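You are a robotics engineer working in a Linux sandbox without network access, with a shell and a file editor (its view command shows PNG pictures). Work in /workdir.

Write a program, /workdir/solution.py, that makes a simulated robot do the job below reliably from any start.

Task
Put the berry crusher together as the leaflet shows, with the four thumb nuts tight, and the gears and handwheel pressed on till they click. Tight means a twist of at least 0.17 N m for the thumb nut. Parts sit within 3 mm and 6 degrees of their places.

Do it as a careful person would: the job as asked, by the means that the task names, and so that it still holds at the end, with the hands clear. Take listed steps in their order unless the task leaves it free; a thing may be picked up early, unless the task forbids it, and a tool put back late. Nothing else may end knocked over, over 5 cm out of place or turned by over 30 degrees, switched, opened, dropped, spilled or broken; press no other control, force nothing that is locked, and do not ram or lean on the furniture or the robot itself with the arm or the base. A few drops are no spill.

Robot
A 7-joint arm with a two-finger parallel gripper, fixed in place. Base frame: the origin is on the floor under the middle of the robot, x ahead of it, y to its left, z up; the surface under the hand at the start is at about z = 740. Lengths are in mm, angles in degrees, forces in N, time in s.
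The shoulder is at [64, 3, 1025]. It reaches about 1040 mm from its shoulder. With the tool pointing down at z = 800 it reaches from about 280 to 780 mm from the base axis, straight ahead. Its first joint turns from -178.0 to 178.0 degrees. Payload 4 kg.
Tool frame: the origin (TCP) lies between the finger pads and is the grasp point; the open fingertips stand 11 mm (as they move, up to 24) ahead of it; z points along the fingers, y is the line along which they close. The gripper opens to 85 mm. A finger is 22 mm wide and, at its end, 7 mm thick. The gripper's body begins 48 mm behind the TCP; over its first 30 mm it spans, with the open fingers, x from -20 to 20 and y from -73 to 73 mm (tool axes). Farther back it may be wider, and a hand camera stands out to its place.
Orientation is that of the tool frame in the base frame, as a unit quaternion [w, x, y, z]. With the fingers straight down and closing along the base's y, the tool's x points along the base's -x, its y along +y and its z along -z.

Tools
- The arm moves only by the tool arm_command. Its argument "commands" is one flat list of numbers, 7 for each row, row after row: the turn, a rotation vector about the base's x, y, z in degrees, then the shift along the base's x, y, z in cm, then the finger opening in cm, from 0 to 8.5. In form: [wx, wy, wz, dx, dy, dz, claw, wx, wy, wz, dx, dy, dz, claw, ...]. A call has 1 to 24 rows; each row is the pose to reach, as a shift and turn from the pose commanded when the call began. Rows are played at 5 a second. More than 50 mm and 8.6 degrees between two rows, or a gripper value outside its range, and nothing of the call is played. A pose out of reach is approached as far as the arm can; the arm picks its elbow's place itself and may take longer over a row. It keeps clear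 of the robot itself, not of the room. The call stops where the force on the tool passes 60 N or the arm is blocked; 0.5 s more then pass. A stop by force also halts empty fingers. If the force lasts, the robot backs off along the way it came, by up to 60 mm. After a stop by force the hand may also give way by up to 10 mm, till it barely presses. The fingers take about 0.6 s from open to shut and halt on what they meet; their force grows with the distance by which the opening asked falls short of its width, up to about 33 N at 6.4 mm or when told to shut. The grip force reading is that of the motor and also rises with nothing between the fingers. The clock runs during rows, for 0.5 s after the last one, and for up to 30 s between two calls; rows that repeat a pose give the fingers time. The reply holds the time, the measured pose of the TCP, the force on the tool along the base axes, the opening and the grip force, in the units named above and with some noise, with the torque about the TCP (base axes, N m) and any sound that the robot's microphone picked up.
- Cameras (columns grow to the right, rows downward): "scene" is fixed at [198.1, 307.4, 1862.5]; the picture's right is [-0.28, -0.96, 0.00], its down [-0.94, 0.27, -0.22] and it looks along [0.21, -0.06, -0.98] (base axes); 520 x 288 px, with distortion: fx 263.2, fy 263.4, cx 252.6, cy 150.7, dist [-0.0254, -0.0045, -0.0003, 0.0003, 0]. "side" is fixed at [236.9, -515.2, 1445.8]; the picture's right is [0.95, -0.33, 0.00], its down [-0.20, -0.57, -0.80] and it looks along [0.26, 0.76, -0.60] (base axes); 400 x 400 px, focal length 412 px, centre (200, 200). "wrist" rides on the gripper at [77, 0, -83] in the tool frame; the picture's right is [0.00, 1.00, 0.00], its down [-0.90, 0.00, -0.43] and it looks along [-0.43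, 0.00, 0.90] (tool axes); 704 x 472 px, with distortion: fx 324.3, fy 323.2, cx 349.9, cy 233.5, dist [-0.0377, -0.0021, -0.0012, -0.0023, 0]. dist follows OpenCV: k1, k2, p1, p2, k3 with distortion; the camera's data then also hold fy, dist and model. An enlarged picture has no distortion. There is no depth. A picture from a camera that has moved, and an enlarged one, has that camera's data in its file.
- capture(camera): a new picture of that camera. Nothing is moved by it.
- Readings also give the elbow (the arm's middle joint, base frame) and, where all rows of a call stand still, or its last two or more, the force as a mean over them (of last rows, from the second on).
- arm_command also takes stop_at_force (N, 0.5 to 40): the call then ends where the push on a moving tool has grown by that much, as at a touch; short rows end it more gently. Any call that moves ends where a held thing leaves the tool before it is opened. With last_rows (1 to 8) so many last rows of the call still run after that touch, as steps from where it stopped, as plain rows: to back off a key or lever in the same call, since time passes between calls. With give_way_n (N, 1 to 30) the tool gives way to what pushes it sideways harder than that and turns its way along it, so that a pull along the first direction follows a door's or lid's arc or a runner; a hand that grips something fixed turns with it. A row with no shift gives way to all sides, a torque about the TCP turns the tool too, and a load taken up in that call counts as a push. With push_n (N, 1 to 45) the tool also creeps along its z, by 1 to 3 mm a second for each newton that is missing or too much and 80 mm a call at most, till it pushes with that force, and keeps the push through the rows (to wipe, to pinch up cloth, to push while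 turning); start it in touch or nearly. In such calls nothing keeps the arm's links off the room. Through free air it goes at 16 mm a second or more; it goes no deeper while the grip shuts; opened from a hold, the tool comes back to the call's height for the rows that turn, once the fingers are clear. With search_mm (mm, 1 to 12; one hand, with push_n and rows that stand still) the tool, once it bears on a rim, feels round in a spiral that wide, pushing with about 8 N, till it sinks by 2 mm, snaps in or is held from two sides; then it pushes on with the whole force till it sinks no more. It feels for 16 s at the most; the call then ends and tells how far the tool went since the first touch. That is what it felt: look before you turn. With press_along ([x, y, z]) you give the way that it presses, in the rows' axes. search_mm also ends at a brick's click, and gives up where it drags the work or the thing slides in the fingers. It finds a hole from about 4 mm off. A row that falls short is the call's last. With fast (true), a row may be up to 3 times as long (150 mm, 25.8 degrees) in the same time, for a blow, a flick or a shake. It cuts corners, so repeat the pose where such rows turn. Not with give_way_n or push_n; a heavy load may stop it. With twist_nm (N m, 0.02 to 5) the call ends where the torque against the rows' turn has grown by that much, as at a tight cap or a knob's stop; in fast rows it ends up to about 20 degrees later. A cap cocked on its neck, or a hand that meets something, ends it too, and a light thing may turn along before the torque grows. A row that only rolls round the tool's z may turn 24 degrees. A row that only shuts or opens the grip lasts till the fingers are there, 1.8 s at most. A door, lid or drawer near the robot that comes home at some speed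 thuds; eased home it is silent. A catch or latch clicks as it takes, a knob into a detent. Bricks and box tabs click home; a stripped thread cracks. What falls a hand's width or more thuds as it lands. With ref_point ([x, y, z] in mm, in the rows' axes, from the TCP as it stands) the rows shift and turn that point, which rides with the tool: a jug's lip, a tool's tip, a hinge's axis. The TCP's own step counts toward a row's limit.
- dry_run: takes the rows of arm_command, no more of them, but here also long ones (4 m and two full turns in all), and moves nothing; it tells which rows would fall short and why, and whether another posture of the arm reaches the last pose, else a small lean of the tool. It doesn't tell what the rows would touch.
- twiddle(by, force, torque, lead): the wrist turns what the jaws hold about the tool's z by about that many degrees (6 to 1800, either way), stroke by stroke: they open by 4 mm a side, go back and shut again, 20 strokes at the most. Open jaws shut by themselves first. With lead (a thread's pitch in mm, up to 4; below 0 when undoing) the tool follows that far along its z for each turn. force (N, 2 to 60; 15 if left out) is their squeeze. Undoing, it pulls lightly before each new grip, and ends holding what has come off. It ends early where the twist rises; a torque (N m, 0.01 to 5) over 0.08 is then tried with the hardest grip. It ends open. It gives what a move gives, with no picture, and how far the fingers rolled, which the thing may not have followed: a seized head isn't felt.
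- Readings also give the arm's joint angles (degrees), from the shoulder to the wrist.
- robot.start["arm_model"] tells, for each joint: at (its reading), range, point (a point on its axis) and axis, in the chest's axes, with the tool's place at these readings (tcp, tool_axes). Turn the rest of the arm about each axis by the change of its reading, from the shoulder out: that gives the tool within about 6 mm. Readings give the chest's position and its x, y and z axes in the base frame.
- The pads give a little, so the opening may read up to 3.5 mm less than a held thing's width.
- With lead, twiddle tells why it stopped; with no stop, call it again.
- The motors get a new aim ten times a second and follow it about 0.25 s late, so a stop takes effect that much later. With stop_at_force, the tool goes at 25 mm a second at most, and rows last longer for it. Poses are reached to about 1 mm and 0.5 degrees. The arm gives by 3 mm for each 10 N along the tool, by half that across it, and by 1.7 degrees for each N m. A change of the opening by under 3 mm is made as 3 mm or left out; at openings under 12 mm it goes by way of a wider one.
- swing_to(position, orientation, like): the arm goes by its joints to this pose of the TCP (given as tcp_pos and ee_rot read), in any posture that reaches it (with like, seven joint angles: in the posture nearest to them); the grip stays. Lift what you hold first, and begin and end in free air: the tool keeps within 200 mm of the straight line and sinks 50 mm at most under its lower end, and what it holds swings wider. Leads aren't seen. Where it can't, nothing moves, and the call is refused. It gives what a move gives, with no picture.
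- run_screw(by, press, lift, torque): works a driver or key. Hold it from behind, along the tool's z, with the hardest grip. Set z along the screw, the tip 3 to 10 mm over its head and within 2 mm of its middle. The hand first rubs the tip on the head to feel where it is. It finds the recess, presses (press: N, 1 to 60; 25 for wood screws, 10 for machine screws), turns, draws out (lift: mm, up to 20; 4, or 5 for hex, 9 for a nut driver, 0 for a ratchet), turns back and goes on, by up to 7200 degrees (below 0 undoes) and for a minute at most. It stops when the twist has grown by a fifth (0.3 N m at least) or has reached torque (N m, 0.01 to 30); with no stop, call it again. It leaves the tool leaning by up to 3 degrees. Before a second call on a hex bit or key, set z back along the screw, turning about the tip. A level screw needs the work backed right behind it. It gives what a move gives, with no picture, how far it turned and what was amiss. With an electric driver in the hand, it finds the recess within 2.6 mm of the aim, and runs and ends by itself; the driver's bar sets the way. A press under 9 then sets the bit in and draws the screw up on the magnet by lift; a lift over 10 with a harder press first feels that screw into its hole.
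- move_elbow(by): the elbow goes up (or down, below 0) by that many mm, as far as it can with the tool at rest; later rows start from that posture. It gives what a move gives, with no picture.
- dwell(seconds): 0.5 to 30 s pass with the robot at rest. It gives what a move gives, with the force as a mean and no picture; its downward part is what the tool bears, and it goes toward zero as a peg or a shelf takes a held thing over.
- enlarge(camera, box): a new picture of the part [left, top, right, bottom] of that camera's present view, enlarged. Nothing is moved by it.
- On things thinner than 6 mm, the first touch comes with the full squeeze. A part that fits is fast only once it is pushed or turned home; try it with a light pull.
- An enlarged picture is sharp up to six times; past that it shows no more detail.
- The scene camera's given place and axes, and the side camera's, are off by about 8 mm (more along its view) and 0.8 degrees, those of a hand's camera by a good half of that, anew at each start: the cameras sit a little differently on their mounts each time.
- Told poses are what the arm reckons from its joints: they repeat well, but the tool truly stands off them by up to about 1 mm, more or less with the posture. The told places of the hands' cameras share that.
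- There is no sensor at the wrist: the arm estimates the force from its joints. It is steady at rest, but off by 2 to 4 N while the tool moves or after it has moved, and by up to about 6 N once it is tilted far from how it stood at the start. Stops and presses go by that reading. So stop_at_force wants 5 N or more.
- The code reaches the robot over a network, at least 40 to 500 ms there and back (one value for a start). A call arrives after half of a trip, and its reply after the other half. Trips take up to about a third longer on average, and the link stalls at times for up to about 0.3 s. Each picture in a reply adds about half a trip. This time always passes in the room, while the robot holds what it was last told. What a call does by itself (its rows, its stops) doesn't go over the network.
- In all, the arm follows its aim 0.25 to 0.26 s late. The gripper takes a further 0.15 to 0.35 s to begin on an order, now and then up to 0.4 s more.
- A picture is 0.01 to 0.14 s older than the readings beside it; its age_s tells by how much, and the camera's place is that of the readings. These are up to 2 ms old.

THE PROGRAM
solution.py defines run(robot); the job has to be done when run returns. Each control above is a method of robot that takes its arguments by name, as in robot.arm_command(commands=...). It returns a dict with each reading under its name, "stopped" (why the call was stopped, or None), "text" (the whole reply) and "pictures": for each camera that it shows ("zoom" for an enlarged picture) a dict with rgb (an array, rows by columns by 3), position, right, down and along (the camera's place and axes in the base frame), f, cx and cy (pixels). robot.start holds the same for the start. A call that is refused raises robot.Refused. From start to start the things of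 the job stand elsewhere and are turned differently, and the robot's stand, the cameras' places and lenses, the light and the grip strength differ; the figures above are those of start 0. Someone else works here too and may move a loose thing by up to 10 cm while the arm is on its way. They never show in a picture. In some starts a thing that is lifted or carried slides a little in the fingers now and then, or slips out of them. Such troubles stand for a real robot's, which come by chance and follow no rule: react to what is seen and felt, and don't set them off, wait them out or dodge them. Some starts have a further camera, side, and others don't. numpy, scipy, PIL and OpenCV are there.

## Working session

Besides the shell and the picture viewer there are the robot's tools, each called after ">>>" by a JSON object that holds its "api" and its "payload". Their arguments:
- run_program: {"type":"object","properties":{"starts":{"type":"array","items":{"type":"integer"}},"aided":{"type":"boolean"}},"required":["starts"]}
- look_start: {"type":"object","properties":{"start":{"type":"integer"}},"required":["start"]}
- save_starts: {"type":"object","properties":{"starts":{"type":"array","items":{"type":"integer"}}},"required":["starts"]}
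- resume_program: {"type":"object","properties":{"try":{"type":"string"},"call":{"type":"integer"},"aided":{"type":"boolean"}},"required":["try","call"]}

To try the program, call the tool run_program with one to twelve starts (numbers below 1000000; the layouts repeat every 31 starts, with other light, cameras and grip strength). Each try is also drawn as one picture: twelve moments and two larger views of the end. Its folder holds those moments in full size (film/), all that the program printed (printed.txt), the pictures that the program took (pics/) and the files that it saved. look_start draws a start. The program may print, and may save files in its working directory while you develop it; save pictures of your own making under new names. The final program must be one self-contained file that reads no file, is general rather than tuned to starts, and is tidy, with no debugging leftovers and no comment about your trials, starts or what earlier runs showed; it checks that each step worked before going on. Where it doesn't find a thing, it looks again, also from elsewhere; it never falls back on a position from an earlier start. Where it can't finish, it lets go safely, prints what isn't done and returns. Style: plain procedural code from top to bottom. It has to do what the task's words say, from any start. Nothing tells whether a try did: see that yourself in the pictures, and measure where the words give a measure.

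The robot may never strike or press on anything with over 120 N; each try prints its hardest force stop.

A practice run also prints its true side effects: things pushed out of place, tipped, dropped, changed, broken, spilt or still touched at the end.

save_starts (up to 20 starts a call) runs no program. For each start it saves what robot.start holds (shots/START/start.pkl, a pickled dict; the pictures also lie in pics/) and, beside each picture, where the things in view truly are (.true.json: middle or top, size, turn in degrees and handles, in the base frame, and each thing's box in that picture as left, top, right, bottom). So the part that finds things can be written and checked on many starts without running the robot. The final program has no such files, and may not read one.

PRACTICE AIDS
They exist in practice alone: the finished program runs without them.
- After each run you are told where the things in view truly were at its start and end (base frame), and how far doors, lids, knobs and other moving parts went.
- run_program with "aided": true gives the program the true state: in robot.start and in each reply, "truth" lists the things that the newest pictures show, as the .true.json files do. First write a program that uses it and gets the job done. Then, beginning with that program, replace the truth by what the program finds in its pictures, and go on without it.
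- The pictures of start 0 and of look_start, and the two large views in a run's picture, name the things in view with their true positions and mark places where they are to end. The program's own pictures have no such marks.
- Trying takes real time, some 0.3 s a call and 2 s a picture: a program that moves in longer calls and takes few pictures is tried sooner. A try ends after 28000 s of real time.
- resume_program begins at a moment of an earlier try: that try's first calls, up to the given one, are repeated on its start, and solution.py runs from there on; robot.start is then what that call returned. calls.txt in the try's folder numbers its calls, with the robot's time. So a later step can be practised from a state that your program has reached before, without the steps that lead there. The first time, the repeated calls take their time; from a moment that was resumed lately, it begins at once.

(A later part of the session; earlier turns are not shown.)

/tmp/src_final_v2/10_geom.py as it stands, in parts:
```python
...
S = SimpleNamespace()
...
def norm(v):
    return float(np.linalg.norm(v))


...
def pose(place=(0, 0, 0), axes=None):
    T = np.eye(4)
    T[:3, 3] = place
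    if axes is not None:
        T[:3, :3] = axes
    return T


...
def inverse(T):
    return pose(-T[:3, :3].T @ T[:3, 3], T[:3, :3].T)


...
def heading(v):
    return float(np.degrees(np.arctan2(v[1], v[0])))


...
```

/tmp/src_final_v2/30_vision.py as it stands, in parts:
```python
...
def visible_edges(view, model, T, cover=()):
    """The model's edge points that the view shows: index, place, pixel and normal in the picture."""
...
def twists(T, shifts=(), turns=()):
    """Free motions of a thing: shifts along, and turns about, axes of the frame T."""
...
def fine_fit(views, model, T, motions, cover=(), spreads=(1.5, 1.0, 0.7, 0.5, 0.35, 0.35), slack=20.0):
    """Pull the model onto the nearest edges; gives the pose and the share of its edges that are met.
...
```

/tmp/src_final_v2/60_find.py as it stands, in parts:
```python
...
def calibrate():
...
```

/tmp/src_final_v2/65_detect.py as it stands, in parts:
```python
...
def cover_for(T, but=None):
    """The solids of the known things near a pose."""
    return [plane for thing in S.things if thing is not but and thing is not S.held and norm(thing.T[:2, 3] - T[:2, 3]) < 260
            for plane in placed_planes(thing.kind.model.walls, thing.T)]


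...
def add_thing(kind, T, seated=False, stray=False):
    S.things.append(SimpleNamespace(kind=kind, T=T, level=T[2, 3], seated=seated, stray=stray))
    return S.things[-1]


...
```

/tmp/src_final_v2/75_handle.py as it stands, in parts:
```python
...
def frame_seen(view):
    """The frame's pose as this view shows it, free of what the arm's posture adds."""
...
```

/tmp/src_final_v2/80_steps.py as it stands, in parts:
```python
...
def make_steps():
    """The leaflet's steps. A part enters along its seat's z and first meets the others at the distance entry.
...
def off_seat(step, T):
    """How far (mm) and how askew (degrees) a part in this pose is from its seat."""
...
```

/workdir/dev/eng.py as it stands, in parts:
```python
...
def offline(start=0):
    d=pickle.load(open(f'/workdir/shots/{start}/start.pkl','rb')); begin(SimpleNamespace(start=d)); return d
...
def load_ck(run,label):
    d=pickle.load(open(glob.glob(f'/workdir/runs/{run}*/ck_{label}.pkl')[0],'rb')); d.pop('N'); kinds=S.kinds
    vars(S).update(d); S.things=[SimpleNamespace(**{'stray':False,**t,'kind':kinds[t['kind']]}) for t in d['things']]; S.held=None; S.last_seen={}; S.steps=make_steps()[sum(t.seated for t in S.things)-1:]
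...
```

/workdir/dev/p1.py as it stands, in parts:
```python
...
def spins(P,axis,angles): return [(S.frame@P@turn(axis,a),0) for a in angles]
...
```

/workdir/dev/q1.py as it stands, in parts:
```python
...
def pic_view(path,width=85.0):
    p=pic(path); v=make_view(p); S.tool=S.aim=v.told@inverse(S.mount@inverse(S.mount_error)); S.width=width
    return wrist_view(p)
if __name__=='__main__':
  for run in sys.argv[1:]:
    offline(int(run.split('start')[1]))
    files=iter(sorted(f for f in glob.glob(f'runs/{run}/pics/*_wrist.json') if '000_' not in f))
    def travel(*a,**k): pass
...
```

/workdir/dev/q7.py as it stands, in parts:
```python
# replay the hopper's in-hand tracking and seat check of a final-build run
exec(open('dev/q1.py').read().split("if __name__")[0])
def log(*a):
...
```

```bash
cd /workdir && cat > dev/q9.py <<'E'
# measure every seat of a finished final-build run from its last pictures
exec(open('dev/q1.py').read().split("if __name__")[0])
run=sys.argv[1]; start=int(run.split('start')[1])
offline(0)
files=iter(sorted(f for f in glob.glob(f'runs/{run}/pics/*_wrist.json') if '000_' not in f))
def travel(*a,**k): pass
def swing(*a,**k): pass
def look(): return pic_view(next(files))
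try:
    calibrate()
except Exception as e: print('cal',repr(e))
print('frame',S.frame[:3,3],heading(S.frame[:3,0]),'bench',S.bench)
pickle.dump((S.frame,S.mount,S.mount_error,S.bench,S.tint),open('/tmp/f26.pkl','wb'))
E
sed -n 60,190p src/60_find.py; ls runs/030_start26/pics | head -8
```

```text
def frame_in(view):
    """The frame's pose, but for half a turn, from one view; None if it is not there."""
    middle = green_patch(view)
    if middle is None:
        return None
    model = S.kinds['frame'].model
    guesses = [flat_pose(*middle[:2], S.bench, yaw) for yaw in range(0, 180, 10)]
    T = max((coarse_fit([view], model, G, flat_motions(G), (28, 28, 5)) for G in guesses), key=lambda fit: fit[1])[0]
    T = coarse_fit([view], model, T, twists(T, (X, Y, Z), (Z,)), (4, 4, 8, 2))[0]
    T, met = fine_fit([view], model, T, twists(T, (X, Y, Z), (Z,)), spreads=(3, 2, 1.5, 1, 0.7))
    return T if met > 0.45 else None


def sweep_poses():
    return [hand_pose(S.shoulder * (1, 1, 0) + 480 * direction(bearing) + (S.bench + 380) * Z, 90)
            for bearing in (30, 60, 90, 120, 0, -30, -60, -90)]


def find_frame():
    """Take up a posture with the elbow up over the green frame and find its pose roughly."""
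    pictures = S.robot.start['pictures']
    patches = [green_patch(make_view(pictures[name])) for name in ('scene', 'wrist', 'side') if name in pictures]
    hints = [within_reach(viewpoint(p, 350, 90)) for p in patches if p is not None]
    for T in hints + sweep_poses():
        try:
            if abs(wrap(S.joints[2])) > 30 or S.joints[1] < 0:
                swing(T)
            travel(T, 300)
        except S.robot.Refused:
            continue
        patch = green_patch(look())
        if patch is not None:
            travel(within_reach(viewpoint(patch, 320, 90)), 250)
            frame = frame_in(look())
            if frame is not None:
                return frame
    raise Trouble('the frame was not found')


def adjust_camera(views, frame):
    """Solve for the camera's true place on the hand, and for the frame, from views all round the frame."""
    model = S.kinds['frame'].model
    located = []
    for view in views:
        motions = twists(raised(frame, 60), (X, Y, Z), (Z,))
        T = coarse_fit([view], model, frame, motions[:3], (14, 14, 14))[0]
        T = coarse_fit([view], model, T, motions, (3, 3, 4, 2))[0]
        T, met = fine_fit([view], model, T, twists(raised(T, 60), (X, Y, Z), (X, Y, Z)), spreads=(2, 1.5, 1, .7, .5, .4))
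        if met > 0.5:
            located.append((view.told, inverse(view.T) @ T))
    if len(located) < 4:
        raise Trouble('the frame was not seen from enough sides')
    corners = np.array([(x, y, z) for x in (-70, 70) for y in (-70, 70) for z in (0, 100)], float)

    def misfit(x):
        error, F = pose(x[:3], rotation(x[3:6])), flat_pose(*x[6:])
        gaps = [(apply(told @ error @ seen, corners) - apply(F, corners)).ravel() for told, seen in located]
        return np.concatenate(gaps + [x[:3] / 5, x[3:6], [(x[8] - S.bench) / 2]])

    x = least_squares(misfit, np.r_[np.zeros(6), frame[:3, 3], heading(frame[:3, 0])], loss='soft_l1', f_scale=0.5).x
    if np.median(abs(misfit(x))) > 0.8:
        raise Trouble('the views of the frame disagree')
    return pose(x[:3], rotation(x[3:6])), flat_pose(*x[6:])


def lettering(views, frame):
    """How white the base plate is where its word FRONT should be."""
    points = apply(frame, [(x, y, 5) for x in np.arange(-18, 18, 0.7) for y in np.arange(-83, -76, 0.7)])
    solids = placed_planes(S.kinds['frame'].model.planes, frame)
    shares = []
    for view in views:
        pixels = project(view, points)
        seen = in_picture(view, pixels) & ~hidden(solids + view.cover, points + 0.3 * Z, view.T[:3, 3])
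        if seen.sum() > 150:
            shares.append(np.ptp(np.percentile(sample(view.tone, pixels[seen][None])[0, :, 0], (10, 90))))
    return np.median(shares) if shares else 0.0


def bench_tint(views):
    """How the light tints things, told by the beige bench round the frame."""
    places = np.array([S.frame[:3, 3] + radius * direction(a) for radius in (150, 180, 210) for a in range(0, 360, 3)])
    pixels = [project(view, places) for view in views]
    colours = np.vstack([sample(view.tone, p[None])[0, in_picture(view, p)] + 3 for view, p in zip(views, pixels)])
    colours = colours[colours[:, 1] > np.median(colours[:, 1]) * 0.8]
    return (np.median(colours / colours[:, 1:2], axis=0) / (1.09, 1, 0.8)).astype(np.float32)


def calibrate():
    frame = find_frame()
    middle = frame[:3, 3] + 55 * Z
    views = []
    for distance, roll, lean in ((300, 150, (22, 0)), (235, 90, (5, 0)), (290, 90, (12, -25)), (260, 0, (12, 0)),
                                 (290, -90, (12, 25)), (235, -90, (5, 0)), (270, -150, (8, 0))):
        poses = (viewpoint(middle, distance, roll, (lean[0] + more, lean[1])) for more in (0, 8, 16, 24))
        T = next((T for T in poses if strain(T) < np.inf), None)
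        if T is not None:
            travel(T, 180)
            views.append(look())
    S.mount_error, frame = adjust_camera(views, frame)
    for view in views:
        view.T = view.told @ S.mount_error
    S.frame = max((frame, frame @ turn(Z, 180)), key=lambda F: lettering(views, F))
    S.bench = S.frame[2, 3]
    S.mount = S.mount @ S.mount_error
    S.tint = bench_tint(views)


def survey_views(radius, distance, roll):
    """Overlapping pictures of the bench, swept round the shoulder on both sides of the frame."""
    middle = heading(S.frame[:3, 3] - S.shoulder)
    views = []
    for offset in range(-72, 73, 16):
        target = S.shoulder * (1, 1, 0) + radius * direction(middle + offset) + S.bench * Z
        travel(within_reach(viewpoint(target, distance, roll)), 300, opening=85)
        views.append(look())
    return views


def begin(robot):
    S.robot = robot
    take_readings(robot.start)
    read_arm(robot.start)
    S.aim, S.opening = S.tool, 85.0
    S.bench = 740.0
    S.tint = np.ones(3, np.float32)
    S.kinds, S.hands, S.things, S.held, S.last_seen, S.shunned = make_kinds(), {}, [], None, {}, []
    S.mount = inverse(S.tool) @ make_view(robot.start['pictures']['wrist']).told
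    S.mount_error, S.fastened, S.channels = np.eye(4), False, []


000_scene.json
000_scene.png
000_side.json
000_side.png
000_wrist.json
000_wrist.png
004_wrist.json
004_wrist.png
```

>>> {"api": "save_starts", "payload": {"starts": [26,28]}}

```text
shots/26: start.pkl, pics/000_scene.true.json, pics/000_wrist.true.json, pics/000_side.true.json
shots/28: start.pkl, pics/000_scene.true.json, pics/000_wrist.true.json, pics/000_side.true.json
```

```bash
cd /workdir && cat > dev/q9.py <<'E'
# measure every seat of a finished final-build run from its last pictures
exec(open('dev/q1.py').read().split("if __name__")[0])
run=sys.argv[1]
offline(int(run.split('start')[1])); load_ck(run,'s0')
steps=make_steps(); S.things=S.things[:1]
for st in steps: add_thing(S.kinds[st.name],S.frame@st.seat,seated=True)
allthings=list(S.things)
files=sorted(glob.glob(f'runs/{run}/pics/*_wrist.json'))[-75:]
views=[]
for f in files:
    v=pic_view(f,30); v.name=f[-14:-11]
    if norm(v.tool[:2,3]-S.frame[:2,3])<260: views.append(v)
print([v.name for v in views])
for i,(st,th) in enumerate(zip(steps,allthings[1:])):
    out=[]
    use=views[-1:] if st.name=='hopper' else views
    for v in use:
        S.things=allthings if v is views[-1] else allthings[:-4]+([th] if i>=len(steps)-4 else [])
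        S.tool,S.width=v.tool,30
        seat=frame_seen(v)@st.seat; cover=cover_for(th.T,th); m=th.kind.model
        if len(visible_edges(v,m,seat,cover).index)<25: continue
        mo=twists(pose(seat[:3,3],S.frame[:3,:3]),(X,Y,Z),(X,Y,Z)); best=None
        for sp in st.spins[::1 if len(st.spins)==2 else 2][:12]:
            T,met=fine_fit([v],m,seat@sp,mo,cover,slack=(2,2,1.5,1.5,1.5,1.5))
            if best is None or met>best[1]: best=(T,met)
        T,met=best
        if met>0.5: out.append((*(S.frame[:3,:3].T@(T-seat)[:3,3]),off_seat(st,S.frame@st.seat@inverse(seat)@T)[1],met,int(v.name)))
    out=np.array(out)
    print(st.name.ljust(12),len(out),'views', *( ('median off',np.median(out[:,:3],0).round(1),'askew',np.median(out[:,3]).round(1),'met',np.median(out[:,4]).round(2),'last',int(out[-1,5])) if len(out) else ()),flush=True)
E
(timeout 500 sh -c 'python3 dev/q1.py 030_start26 && python3 dev/q9.py 030_start26' > /tmp/o26.txt 2>&1 &) ; timeout 500 sh -c 'python3 dev/q1.py 030_start28 && python3 dev/q9.py 030_start28' > /tmp/o28.txt 2>&1; sleep 20; cat /tmp/o26.txt /tmp/o28.txt
```

```text
030_start26 [ 388.71 -487.37  739.63] 22 [('hopper', [790.0, -248.0], 771, 90), ('pan', [619.0, -545.0], 781, 62)]
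['600', '602', '604', '606', '610', '612', '617', '619', '628', '643', '645', '650', '652', '661', '675', '677', '682', '684', '693', '697', '699', '701', '703', '707', '709', '714', '716', '725', '733', '735', '737', '740', '742', '747', '749', '754', '757', '759', '761', '763', '767', '769', '774', '777', '780', '807', '809', '814', '816', '819', '835', '837', '842', '844', '847']
pan          20 views median off [-0.4 -0.3  0.4] askew 0.7 met 0.81 last 763
bearing      1 views median off [-0.   1.6  0. ] askew 1.4 met 0.53 last 661
bearing      4 views median off [-0.2  0.3 -0.2] askew 0.7 met 0.67 last 716
bearing      0 views
bearing      11 views median off [ 0.1 -0.4  0.2] askew 0.8 met 0.57 last 844
blue roller  25 views median off [-0.7 -0.3 -0.1] askew 1.0 met 0.75 last 777
red roller   25 views median off [-0.1 -0.6 -0.3] askew 1.2 met 0.7 last 844
guard        19 views median off [ 0.  -0.8 -0. ] askew 0.5 met 0.97 last 757
guard        16 views median off [ 0.   0.6 -0.4] askew 0.3 met 0.98 last 842
bar          22 views median off [-0.  -0.1 -0. ] askew 1.3 met 0.89 last 837
bar          36 views median off [ 0.6 -0.1  0.2] askew 0.8 met 0.84 last 847
nut          8 views median off [-0.3 -0.  -0.4] askew 1.2 met 0.9 last 725
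nut          7 views median off [-0.4 -0.1 -0.5] askew 1.1 met 0.88 last 725
nut          20 views median off [-0.7  0.7  0.6] askew 1.1 met 0.73 last 847
nut          7 views median off [-0.1  0.3  0.3] askew 1.2 met 0.71 last 847
blue gear    16 views median off [-1.3 -0.3  0.3] askew 0.7 met 0.88 last 847
red gear     4 views median off [-0.9  0.2  0.3] askew 0.9 met 0.75 last 847
030_start28 [523.25 353.56 739.89] 22 [('hopper', [367.0, 764.0], 824, 83), ('pan', [379.0, 520.0], 610, 68)]
['448', '450', '456', '458', '468', '516', '518', '523', '525', '534', '565', '567', '576', '581', '583', '592', '606', '608', '617', '619', '624', '639', '641', '646', '648', '653', '667', '669', '674', '679', '681', '684', '699', '701', '706', '708', '711']
pan          9 views median off [-0.2 -0.3  0.3] askew 0.7 met 0.76 last 592
bearing      0 views
bearing      7 views median off [-0.8 -0.7  0.1] askew 0.4 met 0.59 last 708
bearing      2 views median off [ 0.2  0.7 -0.4] askew 1.8 met 0.78 last 592
bearing      4 views median off [-0.2 -0.   0.2] askew 1.1 met 0.74 last 624
blue roller  20 views median off [ 0.3 -0.  -0.6] askew 1.2 met 0.72 last 653
red roller   22 views median off [ 0.1 -0.1 -0. ] askew 0.9 met 0.59 last 708
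guard        16 views median off [-0.  -0.7 -0.4] askew 0.3 met 0.87 last 592
guard        12 views median off [ 0.   1.  -0.6] askew 0.2 met 1.0 last 592
bar          18 views median off [-0.4  0.3 -0.1] askew 0.8 met 0.89 last 701
bar          28 views median off [0.3 0.1 0.4] askew 0.9 met 0.84 last 711
nut          11 views median off [-0.4 -0.2 -0.3] askew 1.0 met 0.92 last 684
nut          9 views median off [-0.4 -0.3 -0. ] askew 0.9 met 0.87 last 699
nut          20 views median off [-0.8  0.5  0. ] askew 0.9 met 0.81 last 711
nut          10 views median off [-0.4 -0.2 -0.1] askew 0.5 met 0.72 last 711
blue gear    13 views median off [-1.5 -0.5 -0.1] askew 1.0 met 0.79 last 711
red gear     3 views median off [-0.8 -0.  -0.4] askew 0.9 met 0.84 last 653
wheel        7 views median off [-0.1 -0.6  0.2] askew 0.7 met 0.65 last 711
hopper       1 views median off [-0.2  0.8  0.3] askew 0.3 met 0.77 last 711
```

```bash
cd /workdir && sleep 25; tail -3 /tmp/o26.txt; python3 - <<'E'
import cv2,numpy as np
ims=[]
for n in ('661','693','703','733','767','777','819','837','847'):
    im=cv2.imread(f'runs/030_start26/pics/{n}_wrist.png'); im=(255*(im/255.)**0.75).astype(np.uint8); im=cv2.resize(im,(600,402)); cv2.putText(im,n,(5,20),0,0.6,(0,255,255),2); ims.append(im)
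cv2.imwrite('/tmp/m26.png',np.vstack([np.hstack(ims[k:k+3]) for k in (0,3,6)]))
E
md5sum solution.py runs/030_start26/solution.py; for s in 26 27 28 29 30 200 333 410 640 777; do echo $s dwell $(grep -c dwell runs/030_start$s/calls.txt) twiddle $(grep -c twiddle runs/030_start$s/calls.txt); done
```

```text
red gear     4 views median off [-0.9  0.2  0.3] askew 0.9 met 0.75 last 847
wheel        7 views median off [-0.3 -0.2  0.5] askew 0.5 met 0.63 last 847
hopper       1 views median off [ 0.9 -0.3  0.2] askew 0.3 met 0.89 last 847
9b3c394daad88b7cd95ec065e094030d  solution.py
9b3c394daad88b7cd95ec065e094030d  runs/030_start26/solution.py
26 dwell 5 twiddle 16
27 dwell 1 twiddle 0
28 dwell 1 twiddle 16
29 dwell 2 twiddle 16
30 dwell 2 twiddle 16
200 dwell 2 twiddle 16
333 dwell 1 twiddle 16
410 dwell 0 twiddle 16
640 dwell 1 twiddle 16
777 dwell 4 twiddle 16
```

View /tmp/m26.png

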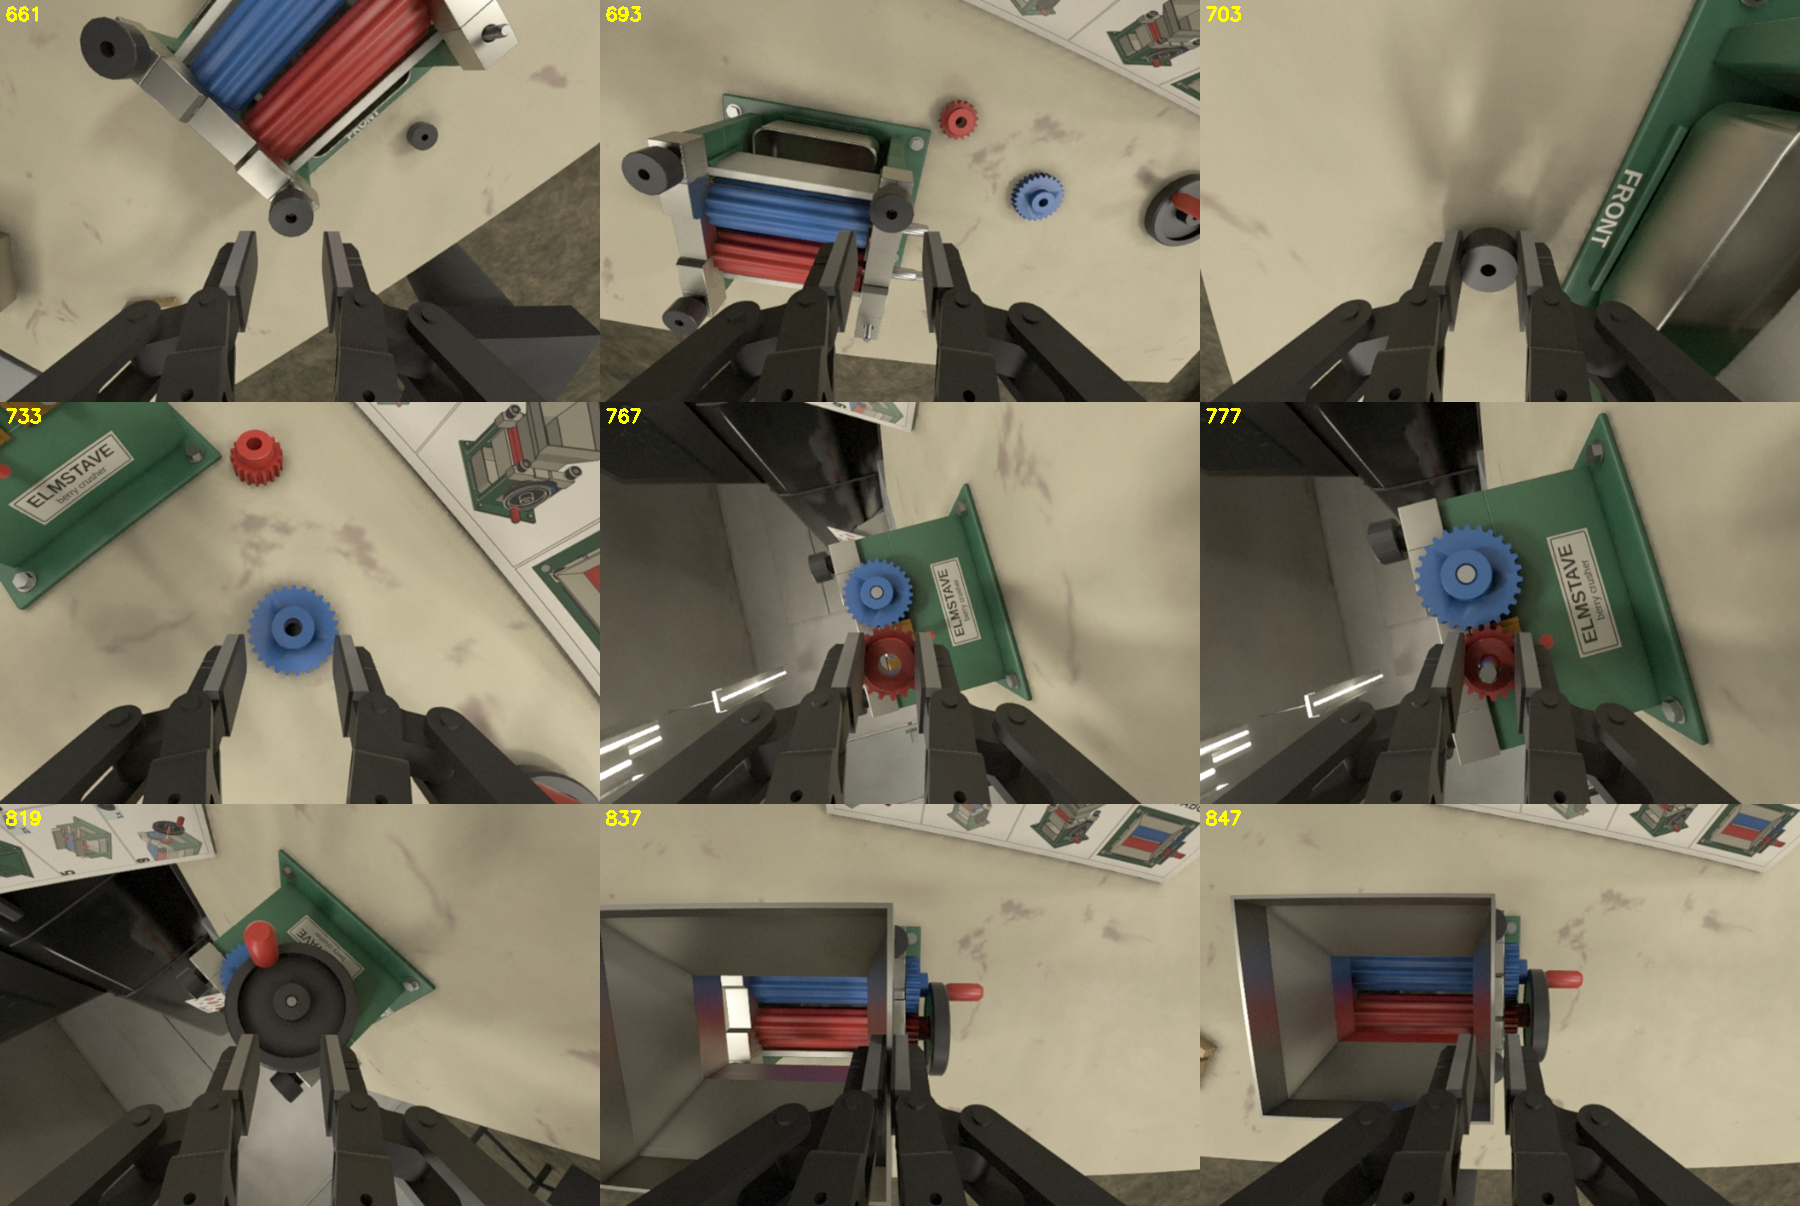

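```bash
cd /workdir && python3 - <<'E'
import glob,cv2,numpy as np
tiles=[]
for s in (26,27,28,29,30,200,333,410,640,777):
    calls=[l.split() for l in open(f'runs/030_start{s}/calls.txt') if l.strip()]
    pics=sorted(f for f in glob.glob(f'runs/030_start{s}/pics/*.png') if '000_' not in f)
    k=0; n=sum(c[3] in('capture','enlarge') for c in calls); assert n==len(pics),(s,n,len(pics))
    for i,c in enumerate(calls):
        if c[3] in('capture','enlarge'): k+=1
        if c[3]=='dwell':
            print(s,c[:2],'after',[x[3][:3] for x in calls[i-4:i]],'then',[x[3][:3] for x in calls[i+1:i+5]])
            row=[]
            for j in (k-2,k-1,k+1):
                im=cv2.imread(pics[j]); im=(255*(im/255.)**0.75).astype(np.uint8); im=cv2.resize(im,(310,208),interpolation=cv2.INTER_AREA)
                cv2.putText(im,f'{s} c{c[0]} '+pics[j].split('/')[-1][:5],(4,16),0,0.5,(0,255,255),2); row.append(im)
            tiles.append(np.hstack(row+[np.zeros((208,10,3),np.uint8)]))
if len(tiles)%2: tiles.append(0*tiles[0])
cv2.imwrite('/tmp/ev.png',np.vstack([np.hstack(tiles[i:i+2]) for i in range(0,len(tiles),2)]))
E
```

```text
26 ['109', '226.7'] after ['arm', 'cap', 'arm', 'arm'] then ['arm', 'arm', 'enl', 'arm']
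26 ['269', '485.0'] after ['arm', 'cap', 'arm', 'arm'] then ['arm', 'arm', 'arm', 'arm']
26 ['314', '593.2'] after ['cap', 'arm', 'arm', 'arm'] then ['arm', 'arm', 'arm', 'enl']
26 ['497', '936.8'] after ['arm', 'cap', 'arm', 'arm'] then ['arm', 'arm', 'arm', 'arm']
26 ['726', '2086.1'] after ['arm', 'cap', 'arm', 'cap'] then ['arm', 'arm', 'enl', 'arm']
27 ['372', '696.2'] after ['arm', 'arm', 'arm', 'cap'] then ['arm', 'arm', 'enl', 'arm']
28 ['424', '1086.0'] after ['arm', 'cap', 'arm', 'cap'] then ['arm', 'arm', 'enl', 'arm']
29 ['343', '550.9'] after ['cap', 'arm', 'arm', 'arm'] then ['arm', 'arm', 'enl', 'arm']
29 ['382', '630.8'] after ['arm', 'cap', 'arm', 'cap'] then ['arm', 'arm', 'enl', 'arm']
30 ['148', '244.6'] after ['arm', 'cap', 'arm', 'arm'] then ['arm', 'arm', 'arm', 'enl']
30 ['246', '401.4'] after ['arm', 'arm', 'arm', 'cap'] then ['arm', 'arm', 'enl', 'arm']
200 ['416', '976.7'] after ['cap', 'arm', 'arm', 'arm'] then ['arm', 'arm', 'enl', 'arm']
200 ['506', '1367.2'] after ['arm', 'cap', 'arm', 'arm'] then ['arm', 'arm', 'enl', 'arm']
333 ['390', '941.4'] after ['arm', 'cap', 'arm', 'cap'] then ['arm', 'arm', 'cap', 'arm']
640 ['161', '298.7'] after ['cap', 'arm', 'arm', 'cap'] then ['arm', 'arm', 'enl', 'arm']
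777 ['216', '396.3'] after ['arm', 'cap', 'arm', 'arm'] then ['arm', 'arm', 'arm', 'enl']
777 ['439', '992.4'] after ['cap', 'arm', 'arm', 'arm'] then ['arm', 'arm', 'arm', 'enl']
777 ['459', '1040.3'] after ['arm', 'cap', 'arm', 'arm'] then ['arm', 'arm', 'arm', 'enl']
777 ['511', '1339.2'] after ['cap', 'arm', 'arm', 'arm'] then ['arm', 'arm', 'enl', 'arm']
```

View /tmp/ev.png

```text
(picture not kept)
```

```bash
cd /workdir && cmp solution.py runs/030_start777/solution.py && echo identical && python3 -m py_compile solution.py && grep -nE "^(import|from) |print\(|open\(" solution.py
```

```text
identical
6:import heapq
7:from contextlib import suppress
8:from itertools import islice, product, takewhile
9:from types import SimpleNamespace
11:import cv2
12:import numpy as np
13:from scipy import ndimage
14:from scipy.optimize import least_squares
15:from scipy.sparse.csgraph import dijkstra
16:from scipy.spatial.distance import cdist
17:from scipy.spatial.transform import Rotation
1008:def footprint(kind, T):
1014:    own = footprint(kind, T)
1015:    others = [footprint(thing.kind, thing.T) for thing in S.things if thing.kind.name != 'rack']
1090:    S.used_bench = cv2.convexHull(np.vstack([footprint(thing.kind, thing.T) for thing in S.things]))
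1134:    for outline, free in [(S.used_bench, 1)] + [(footprint(thing.kind, thing.T), 0) for thing in loose('leaflet')]:
1565:    others = [footprint(other.kind, other.T) for other in S.things if other is not thing]
1585:        if room > 10 and all(cv2.pointPolygonTest(S.used_bench, p, True) > -15 for p in footprint(thing.kind, T)[:, 0].tolist()):
1671:    total += np.maximum(size + 35 - beyond(footprint(S.kinds['frame'], S.frame)), 0) / 5
1672:    return total + sum(4 * np.clip(1 - beyond(footprint(thing.kind, thing.T)) / (size + 30), 0, 1)
1697:def into_the_open():
1725:    start = into_the_open()
2181:        print('The berry crusher is put together.')
2183:        print(f'Stopped: {reason}. Not fitted:', ', '.join(step.name for step in S.steps))
```

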